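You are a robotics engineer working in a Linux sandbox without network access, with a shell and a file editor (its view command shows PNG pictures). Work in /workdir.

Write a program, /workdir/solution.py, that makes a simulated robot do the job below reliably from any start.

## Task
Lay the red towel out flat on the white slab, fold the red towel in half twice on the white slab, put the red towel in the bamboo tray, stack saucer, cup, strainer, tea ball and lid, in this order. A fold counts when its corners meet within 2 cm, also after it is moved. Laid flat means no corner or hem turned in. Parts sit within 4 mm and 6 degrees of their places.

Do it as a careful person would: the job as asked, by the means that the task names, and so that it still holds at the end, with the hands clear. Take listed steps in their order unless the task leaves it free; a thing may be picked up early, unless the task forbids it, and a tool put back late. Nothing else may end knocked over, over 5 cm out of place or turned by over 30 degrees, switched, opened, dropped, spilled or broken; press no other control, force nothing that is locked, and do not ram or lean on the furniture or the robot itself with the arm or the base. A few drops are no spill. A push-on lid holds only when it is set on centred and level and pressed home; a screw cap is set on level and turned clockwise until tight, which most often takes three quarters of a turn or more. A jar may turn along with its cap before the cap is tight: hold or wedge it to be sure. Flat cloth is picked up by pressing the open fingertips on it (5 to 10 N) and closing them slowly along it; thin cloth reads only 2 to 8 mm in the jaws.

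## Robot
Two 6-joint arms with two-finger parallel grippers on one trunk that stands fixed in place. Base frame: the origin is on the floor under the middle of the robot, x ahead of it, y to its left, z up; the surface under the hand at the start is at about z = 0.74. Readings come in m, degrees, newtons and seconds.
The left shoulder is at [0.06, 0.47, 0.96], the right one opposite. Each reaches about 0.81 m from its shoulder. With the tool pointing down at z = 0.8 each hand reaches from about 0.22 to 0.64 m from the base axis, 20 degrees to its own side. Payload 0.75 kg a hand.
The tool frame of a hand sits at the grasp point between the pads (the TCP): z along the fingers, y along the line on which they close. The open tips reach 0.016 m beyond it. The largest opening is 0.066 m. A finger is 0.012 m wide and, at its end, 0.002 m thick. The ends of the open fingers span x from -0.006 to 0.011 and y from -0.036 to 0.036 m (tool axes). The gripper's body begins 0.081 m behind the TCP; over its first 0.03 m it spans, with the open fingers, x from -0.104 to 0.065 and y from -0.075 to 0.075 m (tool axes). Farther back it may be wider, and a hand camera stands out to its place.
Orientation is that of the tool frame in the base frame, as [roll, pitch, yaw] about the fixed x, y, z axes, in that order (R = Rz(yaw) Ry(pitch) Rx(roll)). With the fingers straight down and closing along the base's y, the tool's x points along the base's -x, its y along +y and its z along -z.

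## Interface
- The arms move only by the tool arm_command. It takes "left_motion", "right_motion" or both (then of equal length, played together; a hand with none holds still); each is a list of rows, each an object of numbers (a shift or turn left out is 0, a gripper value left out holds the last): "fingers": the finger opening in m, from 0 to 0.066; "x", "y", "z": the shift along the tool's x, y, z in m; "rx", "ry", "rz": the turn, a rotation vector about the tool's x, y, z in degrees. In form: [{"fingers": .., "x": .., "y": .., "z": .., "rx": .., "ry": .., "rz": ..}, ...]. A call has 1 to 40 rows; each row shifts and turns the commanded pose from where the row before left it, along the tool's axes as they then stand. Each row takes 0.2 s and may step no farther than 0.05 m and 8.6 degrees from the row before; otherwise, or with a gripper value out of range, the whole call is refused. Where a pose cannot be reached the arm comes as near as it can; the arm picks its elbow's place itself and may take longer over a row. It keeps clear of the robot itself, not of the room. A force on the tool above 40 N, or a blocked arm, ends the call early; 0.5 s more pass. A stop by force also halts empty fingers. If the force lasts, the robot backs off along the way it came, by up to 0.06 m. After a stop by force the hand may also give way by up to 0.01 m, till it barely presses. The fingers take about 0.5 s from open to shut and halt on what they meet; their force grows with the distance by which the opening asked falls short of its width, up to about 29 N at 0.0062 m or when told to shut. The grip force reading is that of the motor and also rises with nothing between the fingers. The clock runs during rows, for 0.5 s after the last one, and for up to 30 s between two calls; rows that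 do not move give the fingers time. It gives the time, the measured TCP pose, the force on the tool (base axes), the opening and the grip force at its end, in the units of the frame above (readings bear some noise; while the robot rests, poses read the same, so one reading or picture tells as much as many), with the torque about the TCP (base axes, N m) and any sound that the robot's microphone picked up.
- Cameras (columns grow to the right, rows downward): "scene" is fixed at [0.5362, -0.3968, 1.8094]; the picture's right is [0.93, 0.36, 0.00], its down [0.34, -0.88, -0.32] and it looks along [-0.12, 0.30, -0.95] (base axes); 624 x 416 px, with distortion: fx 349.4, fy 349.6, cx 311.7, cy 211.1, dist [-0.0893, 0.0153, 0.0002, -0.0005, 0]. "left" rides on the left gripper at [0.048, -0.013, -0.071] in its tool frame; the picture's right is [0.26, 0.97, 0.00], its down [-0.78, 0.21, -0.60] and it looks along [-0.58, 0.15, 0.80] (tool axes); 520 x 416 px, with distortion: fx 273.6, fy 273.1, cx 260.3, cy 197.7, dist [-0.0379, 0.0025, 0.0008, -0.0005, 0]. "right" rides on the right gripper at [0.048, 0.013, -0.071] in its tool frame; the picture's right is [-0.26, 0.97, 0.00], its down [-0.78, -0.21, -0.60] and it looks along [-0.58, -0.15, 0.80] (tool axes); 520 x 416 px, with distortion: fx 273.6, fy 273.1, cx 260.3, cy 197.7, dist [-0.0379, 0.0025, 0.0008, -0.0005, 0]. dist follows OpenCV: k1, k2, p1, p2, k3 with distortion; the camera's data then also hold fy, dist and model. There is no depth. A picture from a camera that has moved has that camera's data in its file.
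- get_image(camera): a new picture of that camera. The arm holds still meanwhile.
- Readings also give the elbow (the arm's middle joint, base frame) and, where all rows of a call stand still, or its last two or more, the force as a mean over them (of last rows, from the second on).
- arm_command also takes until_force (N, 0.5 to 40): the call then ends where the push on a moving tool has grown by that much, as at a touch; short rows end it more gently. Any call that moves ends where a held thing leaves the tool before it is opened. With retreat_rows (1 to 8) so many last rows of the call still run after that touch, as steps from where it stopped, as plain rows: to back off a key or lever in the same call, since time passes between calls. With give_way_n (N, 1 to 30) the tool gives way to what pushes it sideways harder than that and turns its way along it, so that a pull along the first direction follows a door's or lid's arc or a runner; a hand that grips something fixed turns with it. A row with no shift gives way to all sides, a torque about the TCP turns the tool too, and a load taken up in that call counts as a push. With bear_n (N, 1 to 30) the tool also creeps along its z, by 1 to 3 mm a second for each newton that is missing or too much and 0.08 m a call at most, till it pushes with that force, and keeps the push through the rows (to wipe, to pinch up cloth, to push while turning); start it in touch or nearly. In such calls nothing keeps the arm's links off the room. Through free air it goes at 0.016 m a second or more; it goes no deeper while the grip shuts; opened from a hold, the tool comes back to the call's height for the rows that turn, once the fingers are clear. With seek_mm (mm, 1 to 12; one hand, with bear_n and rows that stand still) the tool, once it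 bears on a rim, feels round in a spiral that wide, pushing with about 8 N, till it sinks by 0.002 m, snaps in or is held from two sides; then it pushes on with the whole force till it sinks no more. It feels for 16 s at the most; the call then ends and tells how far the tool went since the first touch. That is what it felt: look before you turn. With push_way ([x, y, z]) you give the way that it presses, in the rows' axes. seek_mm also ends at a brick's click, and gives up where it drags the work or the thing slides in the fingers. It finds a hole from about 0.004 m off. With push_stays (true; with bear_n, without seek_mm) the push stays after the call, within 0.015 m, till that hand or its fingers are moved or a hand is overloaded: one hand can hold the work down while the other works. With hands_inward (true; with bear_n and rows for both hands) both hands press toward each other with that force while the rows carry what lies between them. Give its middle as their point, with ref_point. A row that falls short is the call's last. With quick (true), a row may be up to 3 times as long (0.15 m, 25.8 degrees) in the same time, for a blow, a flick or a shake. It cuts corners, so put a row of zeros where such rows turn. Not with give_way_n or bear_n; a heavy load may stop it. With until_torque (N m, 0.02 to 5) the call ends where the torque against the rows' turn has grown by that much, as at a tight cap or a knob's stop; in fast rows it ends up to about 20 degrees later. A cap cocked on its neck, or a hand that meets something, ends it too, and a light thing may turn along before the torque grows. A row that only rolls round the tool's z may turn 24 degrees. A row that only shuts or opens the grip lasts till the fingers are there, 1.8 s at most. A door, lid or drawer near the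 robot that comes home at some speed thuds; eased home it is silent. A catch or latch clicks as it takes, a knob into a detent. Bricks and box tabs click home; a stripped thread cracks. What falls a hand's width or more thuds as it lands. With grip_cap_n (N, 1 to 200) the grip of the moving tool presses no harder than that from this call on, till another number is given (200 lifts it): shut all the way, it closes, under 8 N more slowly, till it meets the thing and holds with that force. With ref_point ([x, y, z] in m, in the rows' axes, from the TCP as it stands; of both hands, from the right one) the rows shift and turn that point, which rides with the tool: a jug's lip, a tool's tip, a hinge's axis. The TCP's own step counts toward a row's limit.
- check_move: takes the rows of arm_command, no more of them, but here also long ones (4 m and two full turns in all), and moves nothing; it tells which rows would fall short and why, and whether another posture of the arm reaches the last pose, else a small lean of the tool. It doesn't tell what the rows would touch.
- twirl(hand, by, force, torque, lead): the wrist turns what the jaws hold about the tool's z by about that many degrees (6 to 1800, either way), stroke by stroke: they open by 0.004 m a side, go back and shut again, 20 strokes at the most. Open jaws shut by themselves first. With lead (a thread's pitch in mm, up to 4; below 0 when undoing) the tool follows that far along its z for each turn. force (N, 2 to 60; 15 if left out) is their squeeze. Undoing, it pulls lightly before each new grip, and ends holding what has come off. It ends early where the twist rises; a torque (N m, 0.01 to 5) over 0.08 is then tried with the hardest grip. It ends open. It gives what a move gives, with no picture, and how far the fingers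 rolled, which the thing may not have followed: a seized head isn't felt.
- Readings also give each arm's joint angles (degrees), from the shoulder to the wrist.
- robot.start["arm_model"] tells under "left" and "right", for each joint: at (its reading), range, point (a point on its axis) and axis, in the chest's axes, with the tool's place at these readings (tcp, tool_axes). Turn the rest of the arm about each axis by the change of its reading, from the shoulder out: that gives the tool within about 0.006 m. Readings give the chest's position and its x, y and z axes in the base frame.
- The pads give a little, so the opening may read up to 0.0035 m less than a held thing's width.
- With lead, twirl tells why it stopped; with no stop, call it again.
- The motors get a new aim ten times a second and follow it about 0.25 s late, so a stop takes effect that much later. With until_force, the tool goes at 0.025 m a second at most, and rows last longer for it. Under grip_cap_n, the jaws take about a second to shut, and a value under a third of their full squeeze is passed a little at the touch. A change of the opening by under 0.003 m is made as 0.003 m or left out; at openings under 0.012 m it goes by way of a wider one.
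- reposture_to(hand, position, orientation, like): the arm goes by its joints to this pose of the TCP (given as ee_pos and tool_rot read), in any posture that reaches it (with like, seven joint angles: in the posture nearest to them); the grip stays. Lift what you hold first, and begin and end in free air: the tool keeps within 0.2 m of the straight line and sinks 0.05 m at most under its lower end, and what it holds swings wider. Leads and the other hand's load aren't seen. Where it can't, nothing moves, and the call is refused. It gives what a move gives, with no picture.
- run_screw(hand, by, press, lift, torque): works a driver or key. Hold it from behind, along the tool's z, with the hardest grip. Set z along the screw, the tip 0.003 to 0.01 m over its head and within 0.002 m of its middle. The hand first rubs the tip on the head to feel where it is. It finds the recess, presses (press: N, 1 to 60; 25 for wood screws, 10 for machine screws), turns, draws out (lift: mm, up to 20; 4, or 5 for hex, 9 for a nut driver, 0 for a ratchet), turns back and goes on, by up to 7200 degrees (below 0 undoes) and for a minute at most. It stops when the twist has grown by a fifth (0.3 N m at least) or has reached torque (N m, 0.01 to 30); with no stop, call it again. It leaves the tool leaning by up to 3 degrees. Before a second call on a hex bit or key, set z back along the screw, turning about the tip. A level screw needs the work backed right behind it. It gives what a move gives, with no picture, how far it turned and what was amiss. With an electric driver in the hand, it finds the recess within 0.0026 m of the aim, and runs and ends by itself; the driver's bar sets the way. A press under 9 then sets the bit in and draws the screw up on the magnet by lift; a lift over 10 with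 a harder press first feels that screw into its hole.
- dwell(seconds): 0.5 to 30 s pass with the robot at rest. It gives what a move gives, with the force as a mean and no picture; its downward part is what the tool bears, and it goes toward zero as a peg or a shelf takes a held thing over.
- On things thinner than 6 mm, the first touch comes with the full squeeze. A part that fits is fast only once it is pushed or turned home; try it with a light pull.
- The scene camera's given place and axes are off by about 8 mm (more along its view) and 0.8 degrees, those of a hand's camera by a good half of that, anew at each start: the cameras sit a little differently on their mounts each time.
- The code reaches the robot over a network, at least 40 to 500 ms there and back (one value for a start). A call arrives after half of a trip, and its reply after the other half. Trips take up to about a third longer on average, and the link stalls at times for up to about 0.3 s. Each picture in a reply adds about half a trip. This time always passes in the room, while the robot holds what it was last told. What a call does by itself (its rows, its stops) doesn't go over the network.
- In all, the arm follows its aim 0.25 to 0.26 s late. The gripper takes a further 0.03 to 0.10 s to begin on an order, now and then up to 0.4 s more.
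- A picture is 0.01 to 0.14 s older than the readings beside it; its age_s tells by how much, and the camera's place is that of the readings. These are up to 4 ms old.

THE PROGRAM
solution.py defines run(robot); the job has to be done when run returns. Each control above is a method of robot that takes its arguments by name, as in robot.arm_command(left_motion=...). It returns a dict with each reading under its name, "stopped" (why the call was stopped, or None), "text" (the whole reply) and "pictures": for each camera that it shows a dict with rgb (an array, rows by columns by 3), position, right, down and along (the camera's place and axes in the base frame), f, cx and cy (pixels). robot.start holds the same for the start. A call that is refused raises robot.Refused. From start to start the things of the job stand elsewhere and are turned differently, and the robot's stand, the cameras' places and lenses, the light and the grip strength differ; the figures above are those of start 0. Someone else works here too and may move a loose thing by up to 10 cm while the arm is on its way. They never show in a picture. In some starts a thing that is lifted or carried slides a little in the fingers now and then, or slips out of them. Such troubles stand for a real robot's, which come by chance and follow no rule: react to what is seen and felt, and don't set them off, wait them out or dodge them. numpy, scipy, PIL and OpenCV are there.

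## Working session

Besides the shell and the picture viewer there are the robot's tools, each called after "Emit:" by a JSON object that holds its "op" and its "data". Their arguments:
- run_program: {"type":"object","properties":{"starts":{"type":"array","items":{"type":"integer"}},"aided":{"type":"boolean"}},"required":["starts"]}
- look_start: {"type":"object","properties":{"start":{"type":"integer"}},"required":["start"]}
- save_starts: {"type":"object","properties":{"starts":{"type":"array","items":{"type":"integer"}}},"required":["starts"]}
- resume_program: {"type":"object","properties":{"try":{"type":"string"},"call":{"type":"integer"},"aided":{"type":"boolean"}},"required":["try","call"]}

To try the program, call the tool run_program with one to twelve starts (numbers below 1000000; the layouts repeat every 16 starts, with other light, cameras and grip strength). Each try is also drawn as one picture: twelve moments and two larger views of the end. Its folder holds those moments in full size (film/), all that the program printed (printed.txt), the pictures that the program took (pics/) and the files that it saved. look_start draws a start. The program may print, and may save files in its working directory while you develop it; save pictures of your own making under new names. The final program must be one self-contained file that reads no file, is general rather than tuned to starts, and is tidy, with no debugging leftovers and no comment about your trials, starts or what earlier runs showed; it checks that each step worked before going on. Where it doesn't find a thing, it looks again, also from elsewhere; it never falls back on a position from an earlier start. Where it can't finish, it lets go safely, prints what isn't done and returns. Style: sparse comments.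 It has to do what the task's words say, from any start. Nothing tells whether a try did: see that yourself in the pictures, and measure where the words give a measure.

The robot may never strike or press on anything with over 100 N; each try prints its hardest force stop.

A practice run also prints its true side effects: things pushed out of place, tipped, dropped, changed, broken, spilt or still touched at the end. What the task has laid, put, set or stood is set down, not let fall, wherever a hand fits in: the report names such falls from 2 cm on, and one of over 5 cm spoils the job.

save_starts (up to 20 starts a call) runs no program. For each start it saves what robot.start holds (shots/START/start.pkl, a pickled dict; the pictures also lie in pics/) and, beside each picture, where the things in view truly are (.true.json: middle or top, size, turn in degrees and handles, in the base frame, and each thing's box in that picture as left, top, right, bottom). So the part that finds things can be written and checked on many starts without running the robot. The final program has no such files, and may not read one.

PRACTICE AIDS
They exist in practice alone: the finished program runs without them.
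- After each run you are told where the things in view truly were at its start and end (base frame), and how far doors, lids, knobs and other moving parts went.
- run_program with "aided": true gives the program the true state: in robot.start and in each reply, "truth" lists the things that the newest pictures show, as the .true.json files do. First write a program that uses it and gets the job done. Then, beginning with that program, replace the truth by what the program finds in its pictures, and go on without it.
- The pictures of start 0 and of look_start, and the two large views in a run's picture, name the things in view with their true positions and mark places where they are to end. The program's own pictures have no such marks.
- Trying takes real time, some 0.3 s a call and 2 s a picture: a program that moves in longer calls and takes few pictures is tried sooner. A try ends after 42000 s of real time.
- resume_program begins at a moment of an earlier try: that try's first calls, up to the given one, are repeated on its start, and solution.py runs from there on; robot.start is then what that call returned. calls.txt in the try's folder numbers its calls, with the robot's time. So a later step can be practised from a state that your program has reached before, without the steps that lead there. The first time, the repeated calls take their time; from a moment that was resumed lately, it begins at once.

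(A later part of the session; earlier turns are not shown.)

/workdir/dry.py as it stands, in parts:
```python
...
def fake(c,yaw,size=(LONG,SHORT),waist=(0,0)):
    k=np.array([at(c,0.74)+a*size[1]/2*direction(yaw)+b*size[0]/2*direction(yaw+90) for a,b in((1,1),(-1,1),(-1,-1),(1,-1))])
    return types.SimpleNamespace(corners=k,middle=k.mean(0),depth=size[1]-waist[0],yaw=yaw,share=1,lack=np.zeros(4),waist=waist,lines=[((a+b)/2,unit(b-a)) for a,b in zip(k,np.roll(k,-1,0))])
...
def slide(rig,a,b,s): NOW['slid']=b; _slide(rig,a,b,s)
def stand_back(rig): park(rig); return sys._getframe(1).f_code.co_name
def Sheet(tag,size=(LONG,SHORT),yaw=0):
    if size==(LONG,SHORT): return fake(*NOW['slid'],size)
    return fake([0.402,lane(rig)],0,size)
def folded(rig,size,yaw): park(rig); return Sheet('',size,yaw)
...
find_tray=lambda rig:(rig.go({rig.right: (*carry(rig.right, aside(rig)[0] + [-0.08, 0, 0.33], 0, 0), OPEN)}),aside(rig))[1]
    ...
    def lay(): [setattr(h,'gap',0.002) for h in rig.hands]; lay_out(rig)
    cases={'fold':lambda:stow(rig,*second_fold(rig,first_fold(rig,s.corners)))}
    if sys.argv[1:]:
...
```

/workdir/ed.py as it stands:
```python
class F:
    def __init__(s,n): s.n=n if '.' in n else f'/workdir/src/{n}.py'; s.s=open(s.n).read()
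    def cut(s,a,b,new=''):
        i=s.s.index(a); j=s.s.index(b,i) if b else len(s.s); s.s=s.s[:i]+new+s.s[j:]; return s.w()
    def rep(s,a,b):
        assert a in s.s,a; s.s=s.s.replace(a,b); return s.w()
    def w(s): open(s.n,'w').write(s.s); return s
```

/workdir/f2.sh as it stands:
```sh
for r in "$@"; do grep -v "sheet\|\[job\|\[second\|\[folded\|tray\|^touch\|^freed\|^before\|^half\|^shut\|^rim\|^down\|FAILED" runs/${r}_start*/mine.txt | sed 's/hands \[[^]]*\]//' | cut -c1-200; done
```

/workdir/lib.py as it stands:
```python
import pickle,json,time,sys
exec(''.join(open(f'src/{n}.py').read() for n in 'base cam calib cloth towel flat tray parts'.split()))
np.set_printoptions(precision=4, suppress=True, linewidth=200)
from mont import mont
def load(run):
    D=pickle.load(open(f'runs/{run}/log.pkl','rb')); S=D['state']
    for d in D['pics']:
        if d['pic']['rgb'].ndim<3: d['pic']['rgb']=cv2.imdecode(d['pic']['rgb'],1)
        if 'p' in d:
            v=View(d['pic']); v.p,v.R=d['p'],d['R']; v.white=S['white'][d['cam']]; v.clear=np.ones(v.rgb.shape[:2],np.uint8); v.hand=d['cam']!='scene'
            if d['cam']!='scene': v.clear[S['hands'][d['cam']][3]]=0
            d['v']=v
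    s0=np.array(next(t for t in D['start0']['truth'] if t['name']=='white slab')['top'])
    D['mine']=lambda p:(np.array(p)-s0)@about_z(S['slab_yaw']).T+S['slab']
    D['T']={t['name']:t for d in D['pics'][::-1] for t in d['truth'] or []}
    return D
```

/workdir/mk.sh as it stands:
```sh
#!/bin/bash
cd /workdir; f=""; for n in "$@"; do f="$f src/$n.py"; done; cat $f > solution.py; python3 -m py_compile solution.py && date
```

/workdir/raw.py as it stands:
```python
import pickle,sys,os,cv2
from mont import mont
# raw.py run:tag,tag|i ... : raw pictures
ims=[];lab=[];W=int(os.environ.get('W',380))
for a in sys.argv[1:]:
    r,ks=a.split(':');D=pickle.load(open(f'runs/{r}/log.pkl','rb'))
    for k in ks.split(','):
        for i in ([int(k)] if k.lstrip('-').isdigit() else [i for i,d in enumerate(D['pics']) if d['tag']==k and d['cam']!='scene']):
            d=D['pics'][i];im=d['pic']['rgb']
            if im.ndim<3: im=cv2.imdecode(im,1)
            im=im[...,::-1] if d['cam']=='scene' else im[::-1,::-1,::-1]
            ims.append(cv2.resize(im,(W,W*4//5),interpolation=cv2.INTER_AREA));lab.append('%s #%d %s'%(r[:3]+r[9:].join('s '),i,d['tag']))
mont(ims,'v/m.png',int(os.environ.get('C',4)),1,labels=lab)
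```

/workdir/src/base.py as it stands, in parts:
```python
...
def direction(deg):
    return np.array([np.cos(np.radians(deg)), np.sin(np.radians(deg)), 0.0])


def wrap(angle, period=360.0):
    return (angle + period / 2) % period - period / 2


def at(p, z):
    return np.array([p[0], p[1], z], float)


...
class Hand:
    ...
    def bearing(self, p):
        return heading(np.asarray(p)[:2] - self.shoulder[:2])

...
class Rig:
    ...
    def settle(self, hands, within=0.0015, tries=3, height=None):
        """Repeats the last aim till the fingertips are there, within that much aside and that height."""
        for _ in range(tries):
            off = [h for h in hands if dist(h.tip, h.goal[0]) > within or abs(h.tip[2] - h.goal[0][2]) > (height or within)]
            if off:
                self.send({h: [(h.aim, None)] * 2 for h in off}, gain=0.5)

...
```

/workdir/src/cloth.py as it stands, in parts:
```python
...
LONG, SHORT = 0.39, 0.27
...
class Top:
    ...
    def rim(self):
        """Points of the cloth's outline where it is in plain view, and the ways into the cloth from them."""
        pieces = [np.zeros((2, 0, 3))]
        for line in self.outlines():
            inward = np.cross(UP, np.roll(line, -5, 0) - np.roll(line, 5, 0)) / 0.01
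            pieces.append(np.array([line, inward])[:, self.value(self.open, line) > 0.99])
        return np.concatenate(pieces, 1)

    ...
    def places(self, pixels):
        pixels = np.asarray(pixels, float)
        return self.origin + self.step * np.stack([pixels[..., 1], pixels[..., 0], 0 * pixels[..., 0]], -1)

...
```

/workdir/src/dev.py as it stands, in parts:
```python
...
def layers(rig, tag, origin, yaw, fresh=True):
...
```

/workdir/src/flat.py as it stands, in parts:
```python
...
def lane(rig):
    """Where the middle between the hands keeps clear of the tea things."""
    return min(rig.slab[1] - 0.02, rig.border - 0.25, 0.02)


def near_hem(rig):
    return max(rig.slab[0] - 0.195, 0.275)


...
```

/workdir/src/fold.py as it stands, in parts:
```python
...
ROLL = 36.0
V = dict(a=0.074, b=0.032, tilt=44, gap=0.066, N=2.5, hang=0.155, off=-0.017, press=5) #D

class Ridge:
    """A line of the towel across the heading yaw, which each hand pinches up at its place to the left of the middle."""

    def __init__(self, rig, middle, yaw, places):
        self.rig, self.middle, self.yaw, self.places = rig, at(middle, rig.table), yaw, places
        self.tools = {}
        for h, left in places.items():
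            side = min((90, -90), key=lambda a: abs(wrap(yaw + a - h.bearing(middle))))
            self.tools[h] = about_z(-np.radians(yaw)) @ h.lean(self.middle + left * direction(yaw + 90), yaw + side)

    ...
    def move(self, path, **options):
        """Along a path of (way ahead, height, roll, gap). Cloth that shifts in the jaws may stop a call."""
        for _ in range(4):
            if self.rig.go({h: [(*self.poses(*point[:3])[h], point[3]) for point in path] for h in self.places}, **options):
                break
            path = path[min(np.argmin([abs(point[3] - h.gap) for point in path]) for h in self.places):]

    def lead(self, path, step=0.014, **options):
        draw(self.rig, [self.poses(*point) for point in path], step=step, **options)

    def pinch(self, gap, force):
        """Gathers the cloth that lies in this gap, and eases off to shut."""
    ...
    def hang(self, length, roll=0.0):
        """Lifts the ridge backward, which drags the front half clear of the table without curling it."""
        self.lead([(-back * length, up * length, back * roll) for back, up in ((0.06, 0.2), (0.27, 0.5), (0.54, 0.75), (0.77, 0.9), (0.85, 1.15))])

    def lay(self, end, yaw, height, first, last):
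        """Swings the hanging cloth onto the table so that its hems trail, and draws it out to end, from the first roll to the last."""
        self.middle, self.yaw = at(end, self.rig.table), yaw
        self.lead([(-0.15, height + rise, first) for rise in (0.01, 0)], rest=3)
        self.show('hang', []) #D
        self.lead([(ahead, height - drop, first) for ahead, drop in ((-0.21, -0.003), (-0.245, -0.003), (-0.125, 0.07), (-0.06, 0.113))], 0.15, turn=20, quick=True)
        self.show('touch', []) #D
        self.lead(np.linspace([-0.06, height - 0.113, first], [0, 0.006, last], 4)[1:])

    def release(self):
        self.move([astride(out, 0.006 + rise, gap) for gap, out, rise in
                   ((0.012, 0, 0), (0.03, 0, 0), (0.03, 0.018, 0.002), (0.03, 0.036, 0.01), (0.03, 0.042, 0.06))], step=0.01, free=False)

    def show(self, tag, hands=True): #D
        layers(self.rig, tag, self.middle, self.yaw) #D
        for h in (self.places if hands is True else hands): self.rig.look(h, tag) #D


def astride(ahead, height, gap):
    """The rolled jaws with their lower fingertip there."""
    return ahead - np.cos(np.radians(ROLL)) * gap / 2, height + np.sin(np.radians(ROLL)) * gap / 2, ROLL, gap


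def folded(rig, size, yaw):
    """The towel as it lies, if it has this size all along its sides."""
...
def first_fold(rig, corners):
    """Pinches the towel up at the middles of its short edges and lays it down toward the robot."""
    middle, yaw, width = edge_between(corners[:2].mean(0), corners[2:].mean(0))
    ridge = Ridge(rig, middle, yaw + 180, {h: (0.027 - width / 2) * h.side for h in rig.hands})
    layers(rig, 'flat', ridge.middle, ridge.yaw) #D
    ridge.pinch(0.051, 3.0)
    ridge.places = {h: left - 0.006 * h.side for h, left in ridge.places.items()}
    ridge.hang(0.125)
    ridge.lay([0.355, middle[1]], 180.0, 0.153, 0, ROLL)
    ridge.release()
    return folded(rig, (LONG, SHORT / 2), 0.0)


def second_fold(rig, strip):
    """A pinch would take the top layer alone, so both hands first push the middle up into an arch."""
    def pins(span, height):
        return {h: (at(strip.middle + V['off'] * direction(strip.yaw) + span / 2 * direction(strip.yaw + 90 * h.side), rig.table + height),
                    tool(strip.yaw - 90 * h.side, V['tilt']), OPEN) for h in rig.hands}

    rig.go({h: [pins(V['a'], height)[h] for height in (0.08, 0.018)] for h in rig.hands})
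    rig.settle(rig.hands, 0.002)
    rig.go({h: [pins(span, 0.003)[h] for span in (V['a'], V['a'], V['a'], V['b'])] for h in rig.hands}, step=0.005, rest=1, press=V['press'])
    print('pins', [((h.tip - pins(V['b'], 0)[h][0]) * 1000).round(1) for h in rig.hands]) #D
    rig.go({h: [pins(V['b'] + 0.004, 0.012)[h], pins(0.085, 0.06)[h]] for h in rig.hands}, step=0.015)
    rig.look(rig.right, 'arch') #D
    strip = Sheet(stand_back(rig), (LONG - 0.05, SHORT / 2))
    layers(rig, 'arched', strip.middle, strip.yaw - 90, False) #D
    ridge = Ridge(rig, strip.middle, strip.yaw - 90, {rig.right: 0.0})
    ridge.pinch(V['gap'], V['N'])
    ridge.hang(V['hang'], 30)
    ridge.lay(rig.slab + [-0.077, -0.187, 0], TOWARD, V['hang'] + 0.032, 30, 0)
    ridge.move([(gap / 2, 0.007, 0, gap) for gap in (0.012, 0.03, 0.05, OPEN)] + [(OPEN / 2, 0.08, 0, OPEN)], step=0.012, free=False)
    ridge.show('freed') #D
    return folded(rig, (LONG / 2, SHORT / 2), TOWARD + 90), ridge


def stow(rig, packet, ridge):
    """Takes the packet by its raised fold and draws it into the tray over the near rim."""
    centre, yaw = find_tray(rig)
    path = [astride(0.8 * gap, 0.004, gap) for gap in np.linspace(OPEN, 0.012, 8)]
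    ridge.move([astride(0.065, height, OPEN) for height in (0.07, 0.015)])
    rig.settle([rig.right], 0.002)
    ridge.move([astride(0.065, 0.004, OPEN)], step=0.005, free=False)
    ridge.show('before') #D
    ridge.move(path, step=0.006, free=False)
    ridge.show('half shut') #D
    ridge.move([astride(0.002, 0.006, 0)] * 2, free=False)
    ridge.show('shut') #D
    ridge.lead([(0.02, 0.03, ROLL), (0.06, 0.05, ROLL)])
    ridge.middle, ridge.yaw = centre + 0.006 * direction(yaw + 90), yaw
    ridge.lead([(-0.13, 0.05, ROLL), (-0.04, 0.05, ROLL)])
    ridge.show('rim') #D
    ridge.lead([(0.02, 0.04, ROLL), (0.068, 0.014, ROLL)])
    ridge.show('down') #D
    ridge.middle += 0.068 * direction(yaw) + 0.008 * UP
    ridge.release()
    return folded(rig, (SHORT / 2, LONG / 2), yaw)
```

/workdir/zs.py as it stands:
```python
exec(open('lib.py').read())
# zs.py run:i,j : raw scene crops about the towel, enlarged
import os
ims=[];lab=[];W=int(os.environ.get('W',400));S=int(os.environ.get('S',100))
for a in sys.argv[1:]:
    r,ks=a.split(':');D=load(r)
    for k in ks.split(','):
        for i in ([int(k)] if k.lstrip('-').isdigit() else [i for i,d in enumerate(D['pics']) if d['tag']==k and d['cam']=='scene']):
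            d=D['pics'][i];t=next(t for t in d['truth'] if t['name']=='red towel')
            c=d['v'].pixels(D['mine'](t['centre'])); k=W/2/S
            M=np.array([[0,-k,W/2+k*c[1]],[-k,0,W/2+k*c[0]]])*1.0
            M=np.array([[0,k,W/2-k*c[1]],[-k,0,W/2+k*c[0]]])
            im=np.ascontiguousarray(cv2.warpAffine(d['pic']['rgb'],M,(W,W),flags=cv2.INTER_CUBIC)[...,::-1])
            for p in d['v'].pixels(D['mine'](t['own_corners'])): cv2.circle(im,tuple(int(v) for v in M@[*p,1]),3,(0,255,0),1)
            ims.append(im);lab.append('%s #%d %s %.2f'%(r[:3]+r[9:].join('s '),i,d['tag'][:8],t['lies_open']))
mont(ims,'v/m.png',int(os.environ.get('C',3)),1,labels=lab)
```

Emit:
{"op": "resume_program", "data": {"try": "143_start2", "call": 149, "aided": true}}

```text
start 2: the program ran to its end; ended at 301 s after 30 calls; force stops 0; side effects: towel tray was pushed out of place; picture: runs/145_start2/film.png
truly, at the start (base frame, m): red towel middle [0.595, 0.174, 0.762], its own corners [[0.614, 0.284, 0.742], [0.545, 0.157, 0.741], [0.584, 0.044, 0.741], [0.68, 0.236, 0.741]], 23% lying open; white slab top [0.448, 0.03, 0.74], turned -90.0 degrees; towel tray top [0.466, -0.365, 0.746], turned -78.0 degrees; green saucer middle [0.314, 0.348, 0.757], turned -168.0 degrees; green tea cup middle [0.676, 0.348, 0.773], turned 108.0 degrees; tea strainer middle [0.435, 0.305, 0.771], turned 163.0 degrees; pressed tea ball middle [0.535, 0.327, 0.762], turned -91.0 degrees; green cup lid middle [0.483, 0.446, 0.766], turned 3.0 degrees; tea board middle [0.423, 0.375, 0.747], turned -90.0 degrees; bamboo tray middle [0.466, -0.365, 0.751], turned -78.0 degrees
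truly, at the end (base frame, m): red towel middle [0.345, -0.083, 0.746], its own corners [[0.408, 0.001, 0.744], [0.387, 0.021, 0.743], [0.321, 0.042, 0.756], [0.34, 0.026, 0.741]], 30% lying open; white slab top [0.448, 0.03, 0.74], turned -90.0 degrees; towel tray top [0.459, -0.511, 0.746], turned -163.0 degrees; green saucer middle [0.314, 0.348, 0.757], turned -168.0 degrees; green tea cup middle [0.676, 0.348, 0.773], turned 108.0 degrees; tea strainer middle [0.435, 0.305, 0.771], turned 163.0 degrees; pressed tea ball middle [0.535, 0.327, 0.762], turned -91.0 degrees; green cup lid middle [0.483, 0.446, 0.766], turned 3.0 degrees; bamboo tray middle [0.459, -0.511, 0.751], turned -163.0 degrees; tea board middle [0.423, 0.375, 0.747], turned -90.0 degrees
```

Emit:
{"op": "resume_program", "data": {"try": "143_start2", "call": 149, "aided": true}}

```text
start 2: the program ran to its end; ended at 332 s after 57 calls; force stops 0; side effects: towel tray was pushed out of place; picture: runs/146_start2/film.png
truly, at the start (base frame, m): red towel middle [0.595, 0.174, 0.762], its own corners [[0.614, 0.284, 0.742], [0.545, 0.157, 0.741], [0.584, 0.044, 0.741], [0.68, 0.236, 0.741]], 23% lying open; white slab top [0.448, 0.03, 0.74], turned -90.0 degrees; towel tray top [0.466, -0.365, 0.746], turned -78.0 degrees; green saucer middle [0.314, 0.348, 0.757], turned -168.0 degrees; green tea cup middle [0.676, 0.348, 0.773], turned 108.0 degrees; tea strainer middle [0.435, 0.305, 0.771], turned 163.0 degrees; pressed tea ball middle [0.535, 0.327, 0.762], turned -91.0 degrees; green cup lid middle [0.483, 0.446, 0.766], turned 3.0 degrees; tea board middle [0.423, 0.375, 0.747], turned -90.0 degrees; bamboo tray middle [0.466, -0.365, 0.751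], turned -78.0 degrees
truly, at the end (base frame, m): red towel middle [0.455, -0.496, 0.752], its own corners [[0.474, -0.384, 0.747], [0.474, -0.399, 0.757], [0.478, -0.381, 0.757], [0.471, -0.386, 0.749]], 26% lying open; white slab top [0.448, 0.03, 0.74], turned -90.0 degrees; towel tray top [0.459, -0.511, 0.746], turned -163.0 degrees; green saucer middle [0.314, 0.348, 0.757], turned -168.0 degrees; green tea cup middle [0.676, 0.348, 0.773], turned 108.0 degrees; tea strainer middle [0.435, 0.305, 0.771], turned 163.0 degrees; pressed tea ball middle [0.535, 0.327, 0.762], turned -91.0 degrees; green cup lid middle [0.483, 0.446, 0.766], turned 3.0 degrees; tea board middle [0.423, 0.375, 0.747], turned -90.0 degrees; bamboo tray middle [0.459, -0.511, 0.751], turned -163.0 degrees
```

Emit:
{"op": "resume_program", "data": {"try": "143_start2", "call": 149, "aided": true}}

```text
start 2: the program ran to its end; ended at 299 s after 29 calls; force stops 0; side effects: towel tray was pushed out of place; picture: runs/147_start2/film.png
truly, at the start (base frame, m): red towel middle [0.595, 0.174, 0.762], its own corners [[0.614, 0.284, 0.742], [0.545, 0.157, 0.741], [0.584, 0.044, 0.741], [0.68, 0.236, 0.741]], 23% lying open; white slab top [0.448, 0.03, 0.74], turned -90.0 degrees; towel tray top [0.466, -0.365, 0.746], turned -78.0 degrees; green saucer middle [0.314, 0.348, 0.757], turned -168.0 degrees; green tea cup middle [0.676, 0.348, 0.773], turned 108.0 degrees; tea strainer middle [0.435, 0.305, 0.771], turned 163.0 degrees; pressed tea ball middle [0.535, 0.327, 0.762], turned -91.0 degrees; green cup lid middle [0.483, 0.446, 0.766], turned 3.0 degrees; tea board middle [0.423, 0.375, 0.747], turned -90.0 degrees; bamboo tray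 middle [0.466, -0.365, 0.751], turned -78.0 degrees
truly, at the end (base frame, m): red towel middle [0.359, -0.107, 0.744], its own corners [[0.404, -0.012, 0.741], [0.39, 0.0, 0.751], [0.381, 0.015, 0.748], [0.398, -0.006, 0.741]], 27% lying open; white slab top [0.448, 0.03, 0.74], turned -90.0 degrees; towel tray top [0.459, -0.511, 0.746], turned -163.0 degrees; green saucer middle [0.314, 0.348, 0.757], turned -168.0 degrees; green tea cup middle [0.676, 0.348, 0.773], turned 108.0 degrees; tea strainer middle [0.435, 0.305, 0.771], turned 163.0 degrees; pressed tea ball middle [0.535, 0.327, 0.762], turned -91.0 degrees; green cup lid middle [0.483, 0.446, 0.766], turned 3.0 degrees; bamboo tray middle [0.459, -0.511, 0.751], turned -163.0 degrees; tea board middle [0.423, 0.375, 0.747], turned -90.0 degrees
```

```bash
cd /workdir; bash f2.sh 144 145 146 147; W=300 C=5 python3 raw.py $(for r in 144 145 146 147; do echo "${r}_start2:arch,3,freed,down"; done)
```

```text
VARIANT dict(all=1,b=0.04,gap=0.056,N=2.5,hang=0.168,off=-0.008)
pins [array([5.1, 3.6, 5.8]), array([ 6.6, -4.7,  5.7])]
arched t=269 pairs 363 363 cross 5 6 all 367 [[186, 64, 6], [-177, 61, 11], [-181, 58, 7], [182, 63, 4]]
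   down right [0.8 3.6 9.2] tilt 13
pinched t=281 pairs 334 347 cross 5 18 all 351 [[167, 61, 6], [-167, 58, 7], [-184, 53, 7], [163, 60, 4]]  [-4, 1, 5] 0.0661 0.0029
hang t=291 pairs 35 41 cross 5 40 all 41 [[-156, 58, 29], [-188, 46, 40], [-174, 35, 4], [-158, 58, 34]]  [-148, -1, 201] 0.0661 0.0029
CHECK False [[-15, 6, 5, 7], [25, 30, 23, 17]]
FOLD t=301 pairs 13 38 cross 9 39 all 46 [[69, 74, 1], [64, 81, 11], [44, 113, 6], [61, 79, 1]]
VARIANT dict(all=1,b=0.014,N=2,off=-0.008)
pins [array([8.1, 5.5, 5.8]), array([ 9.3, -7.3,  5.7])]
!! hands 11 mm apart 262.8
arched t=269 pairs 343 345 cross 5 7 all 349 [[177, 62, 6], [-166, 61, 10], [-172, 58, 7], [173, 61, 4]]
   down right [ 2.3  5.1 12.6] tilt 13
pinched t=282 pairs 315 319 cross 5 8 all 323 [[153, 59, 6], [-162, 55, 8], [-171, 53, 6], [149, 58, 4]]  [-5, 1, 7] 0.0661 0.009
hang t=291 pairs 33 52 cross 27 44 all 66 [[-143, 48, 29], [-175, 49, 23], [-193, 15, 1], [-143, 26, 14]]  [-151, 1, 193] 0.0661 0.009
CHECK False [[-34, 23, 7, -5], [12, 38, 41, 26]]
FOLD t=301 pairs 29 29 cross 73 70 all 97 [[79, 60, 4], [65, 85, 3], [9, 125, 16], [22, 104, 1]]
VARIANT dict(all=1,b=0.046,gap=0.062,N=2.5,hang=0.168,off=-0.017)
pins [array([5.5, 3.5, 5.9]), array([ 5.1, -3.7,  5.6])]
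arched t=267 pairs 367 368 cross 5 7 all 372 [[188, 65, 6], [-179, 62, 10], [-184, 59, 7], [184, 64, 4]]
   down right [2.7 2.9 6.3] tilt 13
pinched t=282 pairs 319 331 cross 4 15 all 334 [[165, 58, 6], [-154, 54, 7], [-169, 50, 8], [162, 57, 4]]  [-4, 3, 8] 0.0661 0.0035
hang t=291 pairs 28 24 cross 8 24 all 29 [[-161, 38, 25], [-179, 32, 46], [-181, 53, 33], [-158, 44, 29]]  [-148, -2, 200] 0.0661 0.0035
CHECK False [[10, 13, 14, 4], [3, 3, -2, -8]]
FOLD t=301 pairs 18 13 cross 8 20 all 20 [[67, 87, 1], [52, 85, 11], [69, 96, 11], [62, 93, 1]]
CHECK False [[7, 4, 1, -8], [1, 13, 12, 11]]
FOLD t=332 pairs 18 12 cross 4 18 all 18 [[-100, 64, 7], [-86, 58, 17], [-101, 69, 17], [-99, 61, 9]]
VARIANT dict(all=1,b=0.014,N=2,off=0.005)
pins [array([7.3, 6.4, 5.8]), array([ 6.4, -7.4,  5.8])]
!! hands 11 mm apart 261.9
arched t=268 pairs 337 338 cross 5 7 all 342 [[172, 68, 6], [-165, 63, 11], [-170, 60, 7], [168, 67, 4]]
   down right [ 1.5  2.9 10. ] tilt 13
pinched t=280 pairs 304 311 cross 5 12 all 315 [[150, 62, 6], [-154, 58, 8], [-165, 55, 6], [146, 61, 4]]  [-4, 2, 8] 0.0661 0.0032
hang t=289 pairs 27 30 cross 3 22 all 30 [[-155, 65, 38], [-178, 52, 43], [-174, 55, 22], [-154, 66, 41]]  [-149, 1, 191] 0.0661 0.0032
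CHECK False [[6, 9, 6, 8], [18, 19, 13, 10]]
FOLD t=299 pairs 21 28 cross 8 18 all 36 [[72, 73, 1], [62, 89, 11], [57, 106, 8], [68, 81, 1]]
```

View /workdir/v/m.png

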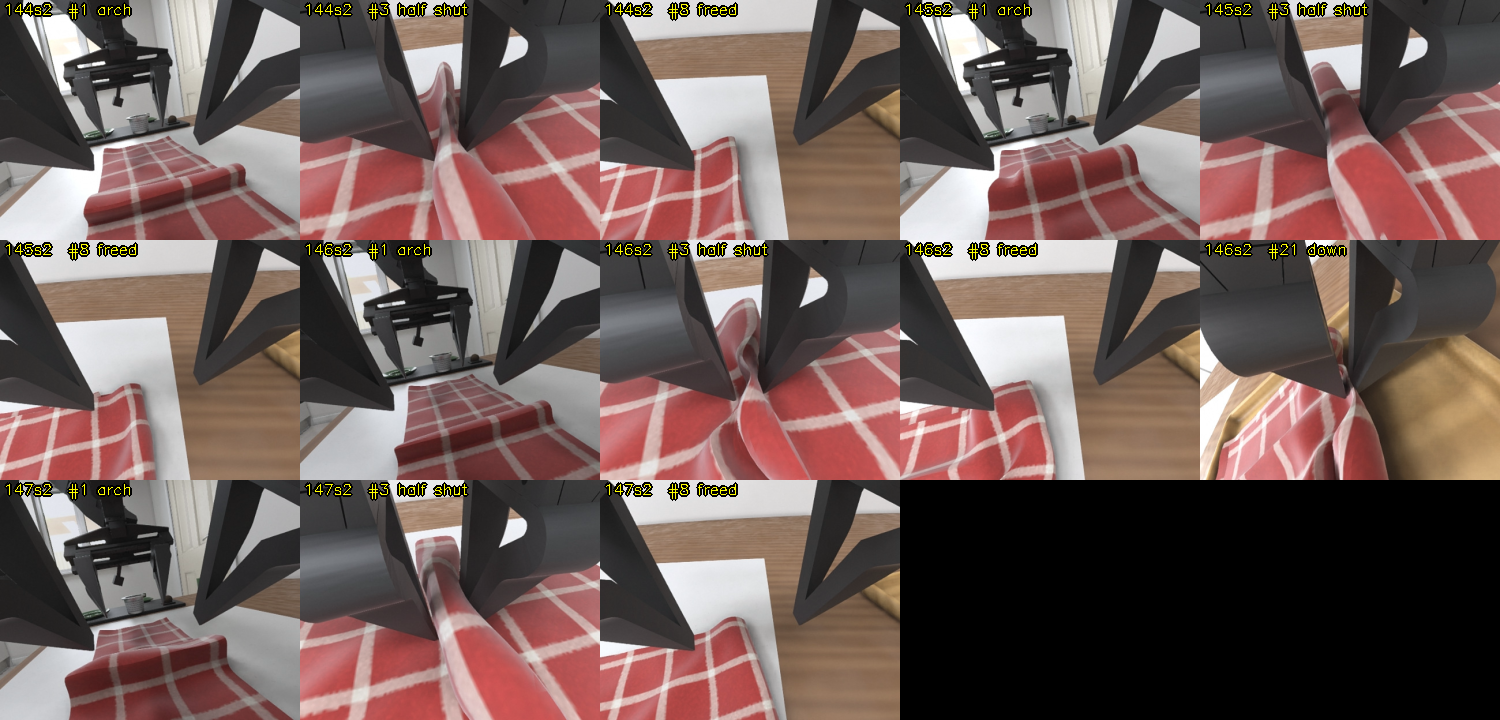

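```bash
cd /workdir; cp src/fold.py old/fold_v12.py; python3 - <<'E'
from ed import F
f=F('fold')
f.cut("V = dict(","\n","V = dict(spin=-50, inset=0.024, lean=30, gap=0.05, N=3.0, hang=0.183, head=-140, roll=30, pins=0) #D")
f.rep("def __init__(self, rig, middle, yaw, places):","def __init__(self, rig, middle, yaw, places, lean=0.0):")
f.rep("""            side = min((90, -90), key=lambda a: abs(wrap(yaw + a - h.bearing(middle))))
""","")
f.rep("yaw + 90), yaw + side)","yaw + 90), yaw + 90 * h.side, lean)")
f.cut("def second_fold","def stow",'''def second_fold(rig, strip):
    centre = at([near_hem(rig) + 0.16, lane(rig) - 0.03], rig.table)
    slide(rig, (strip.middle, strip.yaw), (centre, V['spin']), {h: (0, 0.13 * h.side) for h in rig.hands})
    strip = Sheet(stand_back(rig), (LONG, SHORT / 2), V['spin'])
    layers(rig, 'spun', strip.middle, strip.yaw - 90, False) #D
    ridge = Ridge(rig, strip.middle, strip.yaw - 90, {h: (V['inset'] - SHORT / 4) * h.side for h in rig.hands}, V['lean'])
    ridge.pinch(V['gap'], V['N'])
    ridge.places = {h: left - 0.003 * h.side for h, left in ridge.places.items()}
    ridge.hang(V['hang'], V['roll'])
    ridge.lay([0.355, max(rig.slab[1] - 0.19, -0.13)], V['head'], V['hang'] + 0.03, V['roll'], 0)
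    ridge.move([(gap / 2, 0.007, 0, gap) for gap in (0.012, 0.03, 0.05)] + [(0.025, 0.08, 0, 0.05)], step=0.012, free=False)
    ridge.show('freed') #D
    return folded(rig, (LONG / 2, SHORT / 2), V['head'] + 90), ridge


''')
f=F('dry.py')
f.rep("    return fake([0.402,lane(rig)],0,size)","    return fake(*NOW['slid'],size) if yaw==V['spin'] else fake([0.402,lane(rig)],0,size)")
f.rep("lambda:stow(rig,*second_fold(rig,first_fold(rig,s.corners)))","lambda:second_fold(rig,first_fold(rig,s.corners))")
E
python3 dry.py
```

```text
== 0.448 -0.02 0.24
  fold pinch/move if self.rig.go({h: [(*self.poses(*point[:3])                apart 4 joint 7.9 stand 119 low 37 tilt 30
  fold second_fold/hang self.lead([(-back * length, up * length, bac          apart 6 joint 5.2 stand 121 low 49 tilt 50
  fold second_fold/lay self.lead([(-0.15, height + rise, first) for           apart 10 joint 15.2 stand 200 low 221 tilt 49
  fold second_fold/lay self.lead([(ahead, height - drop, first) for           apart 10 joint 7.0 stand 73 low 123 tilt 47
  fold second_fold/lay self.lead(np.linspace([-0.06, height - 0.113           apart 10 joint 13.1 stand 37 low 43 tilt 39
  fold second_fold/move if self.rig.go({h: [(*self.poses(*point[:3])          apart 10 joint 13.7 stand 18 low 44 tilt 30
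== 0.448 0.03 0.145
  fold pinch/move if self.rig.go({h: [(*self.poses(*point[:3])                apart 4 joint 12.6 stand 119 low 37 tilt 30
  fold second_fold/hang self.lead([(-back * length, up * length, bac          apart 6 joint 5.1 stand 121 low 49 tilt 45
  fold second_fold/lay self.lead([(-0.15, height + rise, first) for           apart 10 joint 15.6 stand 200 low 231 tilt 45
  fold second_fold/lay self.lead([(ahead, height - drop, first) for           apart 10 joint 7.0 stand 73 low 123 tilt 47
  fold second_fold/lay self.lead(np.linspace([-0.06, height - 0.113           apart 10 joint 13.1 stand 37 low 43 tilt 39
  fold second_fold/move if self.rig.go({h: [(*self.poses(*point[:3])          apart 10 joint 13.7 stand 18 low 44 tilt 30
== 0.448 0.08 0.2
fold mbda:second_fold(rig,first_fold(rig,s.corners))}
                         ~~~~~~~~~~~^^^^^^^^^^^^^^^^^^^^^^^^^^^^^^^
  File "<string>", line 1312, in second_fold
  File "<string>", line 1222, in __init__
  File "<string>", line 171, in lean
Trouble: the right hand does not reach [ 0.46 -0.04  0.74]

== 0.498 -0.07 0.23
  fold pinch/move if self.rig.go({h: [(*self.poses(*point[:3])                apart 4 joint 6.3 stand 147 low 37 tilt 30
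  fold slide/slide rig.go({h: [poses(share, -0.004)[h] for shar               apart 75 joint 1.4 stand 113 low 13 tilt 42
  fold second_fold/hang self.lead([(-back * length, up * length, bac          apart 6 joint 4.7 stand 149 low 49 tilt 49
  fold second_fold/lay self.lead([(-0.15, height + rise, first) for           apart 10 joint 14.5 stand 200 low 222 tilt 48
  fold second_fold/lay self.lead([(ahead, height - drop, first) for           apart 10 joint 7.0 stand 73 low 123 tilt 47
  fold second_fold/lay self.lead(np.linspace([-0.06, height - 0.113           apart 10 joint 13.1 stand 37 low 43 tilt 39
  fold second_fold/move if self.rig.go({h: [(*self.poses(*point[:3])          apart 10 joint 13.7 stand 18 low 44 tilt 30
== 0.498 0.08 0.24
fold mbda:second_fold(rig,first_fold(rig,s.corners))}
                         ~~~~~~~~~~~^^^^^^^^^^^^^^^^^^^^^^^^^^^^^^^
  File "<string>", line 1312, in second_fold
  File "<string>", line 1222, in __init__
  File "<string>", line 171, in lean
Trouble: the right hand does not reach [ 0.49 -0.04  0.74]
```

```bash
cd /workdir && python3 - <<'E'
from ed import F
f=F('fold')
f.rep("lean=30","lean=34").rep("near_hem(rig) + 0.16, lane(rig) - 0.03","near_hem(rig) + 0.155, -0.085")
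E
python3 dry.py; ./mk.sh base cam calib cloth dev towel flat tray fold main e60; echo "dict()" > variant.txt
```

```text
== 0.448 -0.02 0.24
== 0.448 0.03 0.145
== 0.448 0.08 0.2
== 0.498 -0.07 0.23
== 0.498 0.08 0.24
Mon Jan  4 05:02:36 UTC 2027
```

Emit:
{"op": "resume_program", "data": {"try": "147_start2", "call": 149, "aided": true}}

```text
start 2: the program ran to its end; ended at 304 s after 31 calls; force stops 0; side effects: towel tray was pushed out of place; picture: runs/148_start2/film.png
truly, at the start (base frame, m): red towel middle [0.595, 0.174, 0.762], its own corners [[0.614, 0.284, 0.742], [0.545, 0.157, 0.741], [0.584, 0.044, 0.741], [0.68, 0.236, 0.741]], 23% lying open; white slab top [0.448, 0.03, 0.74], turned -90.0 degrees; towel tray top [0.466, -0.365, 0.746], turned -78.0 degrees; green saucer middle [0.314, 0.348, 0.757], turned -168.0 degrees; green tea cup middle [0.676, 0.348, 0.773], turned 108.0 degrees; tea strainer middle [0.435, 0.305, 0.771], turned 163.0 degrees; pressed tea ball middle [0.535, 0.327, 0.762], turned -91.0 degrees; green cup lid middle [0.483, 0.446, 0.766], turned 3.0 degrees; tea board middle [0.423, 0.375, 0.747], turned -90.0 degrees; bamboo tray middle [0.466, -0.365, 0.751], turned -78.0 degrees
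truly, at the end (base frame, m): red towel middle [0.409, -0.084, 0.745], its own corners [[0.504, -0.076, 0.741], [0.528, -0.069, 0.749], [0.533, -0.066, 0.745], [0.51, -0.061, 0.741]], 28% lying open; white slab top [0.448, 0.03, 0.74], turned -90.0 degrees; towel tray top [0.459, -0.511, 0.746], turned -163.0 degrees; green saucer middle [0.314, 0.348, 0.757], turned -168.0 degrees; green tea cup middle [0.676, 0.348, 0.773], turned 108.0 degrees; tea strainer middle [0.435, 0.305, 0.771], turned 163.0 degrees; pressed tea ball middle [0.535, 0.327, 0.762], turned -91.0 degrees; green cup lid middle [0.483, 0.446, 0.766], turned 3.0 degrees; bamboo tray middle [0.459, -0.511, 0.751], turned -163.0 degrees; tea board middle [0.423, 0.375, 0.747], turned -90.0 degrees
```

```bash
cd /workdir; cut -c1-200 runs/148_start2/mine.txt; W=300 C=5 python3 raw.py "148_start2:half shut,freed"; cp v/m.png v/a.png;  W=300 C=5 python3 zs.py "148_start2:second_fold,pinched,hang,touch,folded"; cat > both.py <<'E'
import cv2,numpy as np
a,b=cv2.imread('v/a.png'),cv2.imread('v/m.png');w=max(a.shape[1],b.shape[1])
cv2.imwrite('v/m.png',np.vstack([np.pad(x,((0,0),(0,w-x.shape[1]),(0,0))) for x in (a,b)]))
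E
python3 both.py
```

```text
VARIANT dict()
  [job #0 t=252] [[478, -179, 6], [478, 211, 11], [475, 216, 7], [477, -175, 4]] open 0.51 top 0.753
   sheet 1.088 yaw -0 [110.  97. 102.  95.] [ 2. -8. -4. -4.] [5. 4. 2. 5.] [ -6. -10.] 142
  [second_fold #1 t=270] [[324, -264, 6], [620, -9, 11], [622, -4, 7], [327, -260, 4]] open 0.52 top 0.752
   sheet 1.089 yaw -50 [115. 103. 100. 105.] [ 1. -9. -4. -2.] [6. 4. 3. 6.] [ -6. -10.] 142
spun t=270 pairs 391 391 cross 5 7 all 395 [[200, 67, 6], [-191, 64, 11], [-196, 62, 7], [195, 66, 4]]
   down left [ 1.5 -2.6  6.6] tilt 34
   down right [2.7 1.7 7.8] tilt 34
pinched t=283 pairs 350 353 cross 3 7 all 355 [[179, 66, 6], [-171, 70, 10], [-176, 68, 6], [176, 66, 4]] hands [-1, -39, 7] [-3, 41, 9] 0.002 0.0032
hang t=291 pairs 45 25 cross 8 23 all 45 [[-142, 53, 31], [-185, 50, 42], [-165, 57, 33], [-143, 45, 32]] hands [-150, -46, 218] [-149, 42, 214] 0.002 0.0032
touch t=293 pairs 29 24 cross 18 7 all 33 [[-159, 60, 1], [-185, 70, 10], [-190, 71, 5], [-176, 52, 1]] hands [-59, -45, 104] [-61, 44, 106] 0.002 0.0032
freed t=298 pairs 26 24 cross 16 7 all 31 [[-146, 53, 1], [-169, 63, 9], [-174, 64, 5], [-160, 45, 1]] hands [27, -52, 66] [27, 60, 75] 0.0499 0.0505
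  [folded #10 t=304] [[501, -77, 1], [525, -70, 9], [530, -67, 5], [507, -62, 1]] open 0.28 top 0.767
   sheet 1.137 yaw -47 [112. 100. 107.  98.] [ 1. -9.  1. -2.] [ 4. 17.  3.  4.] [-11. -10.] 150
CHECK False [[6, 15, 10, 6], [10, 11, 11, 12]]
FOLD t=304 pairs 26 24 cross 16 7 all 31 [[61, 68, 1], [73, 90, 9], [74, 96, 5], [55, 82, 1]]
FAILED Slip() ['second_fold 1472', 'folded 1443'] 303.6
```

View /workdir/v/m.png

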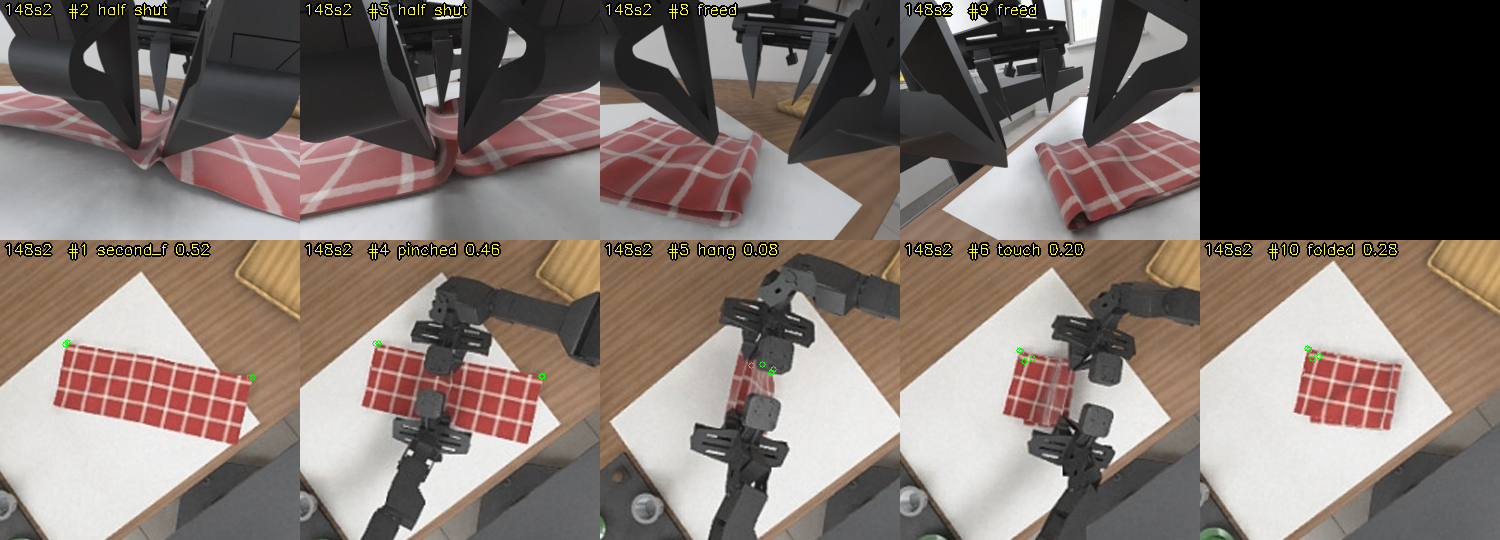

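```bash
cd /workdir; python3 - <<'E'
from ed import F
f=F('fold')
f.cut("    def lay(self","    def release",'''    def lay(self, end, yaw, length, first, last):
        """Swings the hanging cloth onto the table so that its hems trail, and draws it out to end, from the first roll to the last."""
        self.middle, self.yaw = at(end, self.rig.table), yaw
        self.lead([(-0.025 - length, length + rise, first) for rise in (0.038, 0.028)], rest=3)
        self.show('hang', []) #D
        swing = [(ahead - length, length + rise, first) for ahead, rise in ((-0.085, 0.031), (-0.12, 0.031), (0, -0.042), (0.065, -0.085))]
        self.lead(swing, 0.15, turn=20, quick=True)
        self.show('touch', []) #D
        self.lead(np.linspace(swing[-1], [0, 0.006, last], 4)[1:])

''')
f.rep("180.0, 0.153, 0, ROLL","180.0, 0.125, 0, ROLL")
f.rep("[0.355, max(rig.slab[1] - 0.19, -0.13)], V['head'], V['hang'] + 0.03,","[max(rig.slab[0] - 0.165, 0.315), max(rig.slab[1] - 0.18, -0.11)], V['head'], V['hang'],")
f.rep("head=-140, roll=30","head=-160, roll=36")
f.rep("    return folded(rig, (LONG / 2, SHORT / 2), V['head'] + 90), ridge","    return folded(rig, (SHORT / 2, LONG / 2), V['head']), ridge")
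f.cut("def stow","",'''def stow(rig, packet, ridge):
    """Takes the packet by its raised fold and draws it into the tray over the near rim."""
    centre, yaw = find_tray(rig)
    ridge = Ridge(rig, ridge.middle - V['deep'] * direction(ridge.yaw), ridge.yaw, {rig.right: 0.0})
    path = [astride(0.8 * gap, 0.004, gap) for gap in np.linspace(0.045, 0.012, 6)]
    ridge.move([astride(0.045, height, 0.045) for height in (0.07, 0.015)])
    rig.settle([rig.right], 0.002)
    ridge.move([astride(0.045, 0.004, 0.045)], step=0.005, free=False)
    ridge.show('before') #D
    ridge.move(path, step=0.006, free=False)
    ridge.show('half shut') #D
    ridge.move([astride(0.002, 0.006, 0)] * 2, free=False)
    ridge.show('shut') #D
''')
E
python3 dry.py; ./mk.sh base cam calib cloth dev towel flat tray fold main e60; cat > variant.txt <<'E'
dict()
dict(N=2,inset=0.02)
E
```

```text
== 0.448 -0.02 0.24
  fold second_fold/move if self.rig.go({h: [(*self.poses(*point[:3])          apart 18 joint 5.1 stand -3 low 38 tilt 34
== 0.448 0.03 0.145
  fold second_fold/move if self.rig.go({h: [(*self.poses(*point[:3])          apart 18 joint 5.1 stand -3 low 38 tilt 34
== 0.448 0.08 0.2
  fold second_fold/move if self.rig.go({h: [(*self.poses(*point[:3])          apart 18 joint 3.6 stand -3 low 38 tilt 34
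== 0.498 -0.07 0.23
== 0.498 0.08 0.24
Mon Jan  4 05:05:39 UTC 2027
```

Emit:
{"op": "resume_program", "data": {"try": "148_start2", "call": 149, "aided": true}}

```text
start 2: the program ran to its end; ended at 306 s after 31 calls; force stops 0; side effects: towel tray was pushed out of place; picture: runs/149_start2/film.png
truly, at the start (base frame, m): red towel middle [0.595, 0.174, 0.762], its own corners [[0.614, 0.284, 0.742], [0.545, 0.157, 0.741], [0.584, 0.044, 0.741], [0.68, 0.236, 0.741]], 23% lying open; white slab top [0.448, 0.03, 0.74], turned -90.0 degrees; towel tray top [0.466, -0.365, 0.746], turned -78.0 degrees; green saucer middle [0.314, 0.348, 0.757], turned -168.0 degrees; green tea cup middle [0.676, 0.348, 0.773], turned 108.0 degrees; tea strainer middle [0.435, 0.305, 0.771], turned 163.0 degrees; pressed tea ball middle [0.535, 0.327, 0.762], turned -91.0 degrees; green cup lid middle [0.483, 0.446, 0.766], turned 3.0 degrees; tea board middle [0.423, 0.375, 0.747], turned -90.0 degrees; bamboo tray middle [0.466, -0.365, 0.751], turned -78.0 degrees
truly, at the end (base frame, m): red towel middle [0.407, -0.045, 0.748], its own corners [[0.515, -0.11, 0.743], [0.511, -0.107, 0.747], [0.498, 0.062, 0.748], [0.452, 0.024, 0.744]], 32% lying open; white slab top [0.448, 0.03, 0.74], turned -90.0 degrees; towel tray top [0.459, -0.511, 0.746], turned -163.0 degrees; green saucer middle [0.314, 0.348, 0.757], turned -168.0 degrees; green tea cup middle [0.676, 0.348, 0.773], turned 108.0 degrees; tea strainer middle [0.435, 0.305, 0.771], turned 163.0 degrees; pressed tea ball middle [0.535, 0.327, 0.762], turned -91.0 degrees; green cup lid middle [0.483, 0.446, 0.766], turned 3.0 degrees; bamboo tray middle [0.459, -0.511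, 0.751], turned -163.0 degrees; tea board middle [0.423, 0.375, 0.747], turned -90.0 degrees
```

```bash
cd /workdir; cut -c1-200 runs/149_start2/mine.txt; W=300 C=5 python3 raw.py "149_start2:half shut,freed,before,shut"; cp v/m.png v/a.png;  W=300 C=5 python3 zs.py "149_start2:pinched,hang,touch,folded"; python3 both.py
```

```text
VARIANT dict()
  [job #0 t=252] [[478, -179, 6], [478, 211, 11], [475, 216, 7], [477, -175, 4]] open 0.51 top 0.753
   sheet 1.088 yaw -0 [110.  97. 101.  93.] [ 2. -8. -4. -4.] [5. 4. 2. 5.] [ -6. -10.] 142
  [second_fold #1 t=269] [[323, -263, 6], [620, -10, 11], [622, -5, 6], [325, -260, 4]] open 0.52 top 0.753
   sheet 1.089 yaw -50 [115. 102. 101. 103.] [ 1. -9. -4. -3.] [6. 5. 4. 6.] [ -6. -10.] 141
spun t=269 pairs 390 391 cross 4 7 all 395 [[200, 67, 6], [-190, 65, 11], [-195, 62, 6], [196, 66, 4]]
   down left [ 2.5 -2.6  9.2] tilt 34
   down right [-1.4  1.3  6.5] tilt 34
pinched t=285 pairs 355 362 cross 7 7 all 362 [[175, 70, 6], [-180, 53, 11], [-185, 51, 6], [177, 64, 6]] hands [0, -41, 5] [-4, 41, 5] 0.0026 0.0026
hang t=293 pairs 19 44 cross 111 121 all 123 [[-221, 40, 17], [-235, 38, 29], [-242, -80, 1], [-199, -68, 1]] hands [-206, -45, 215] [-204, 41, 202] 0.002 0.0026
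touch t=295 pairs 7 76 cross 146 176 all 176 [[-226, 77, 3], [-223, 80, 8], [-313, -71, 8], [-238, -69, 3]] hands [-115, -45, 102] [-116, 44, 101] 0.002 0.0026
freed t=300 pairs 6 60 cross 148 170 all 173 [[-185, 68, 3], [-182, 64, 7], [-228, -99, 8], [-172, -79, 4]] hands [24, -51, 72] [21, 55, 79] 0.0499 0.0502
  [folded #10 t=305] [[512, -111, 3], [508, -108, 7], [495, 61, 8], [449, 23, 4]] open 0.32 top 0.771
   sheet 1.325 yaw -149 [112.  91. 131. 148.] [ -0. -52. -21.   4.] [ 6. 16. 21. 10.] [-10. -38.] 199
CHECK False [[-12, 12, 29, 22], [-7, 25, 47, -81]]
FOLD t=305 pairs 6 60 cross 148 170 all 173 [[-75, 99, 3], [-73, 94, 7], [-150, -57, 8], [-91, -49, 4]]
FAILED Slip() ['second_fold 1473', 'folded 1444'] 305.4
```

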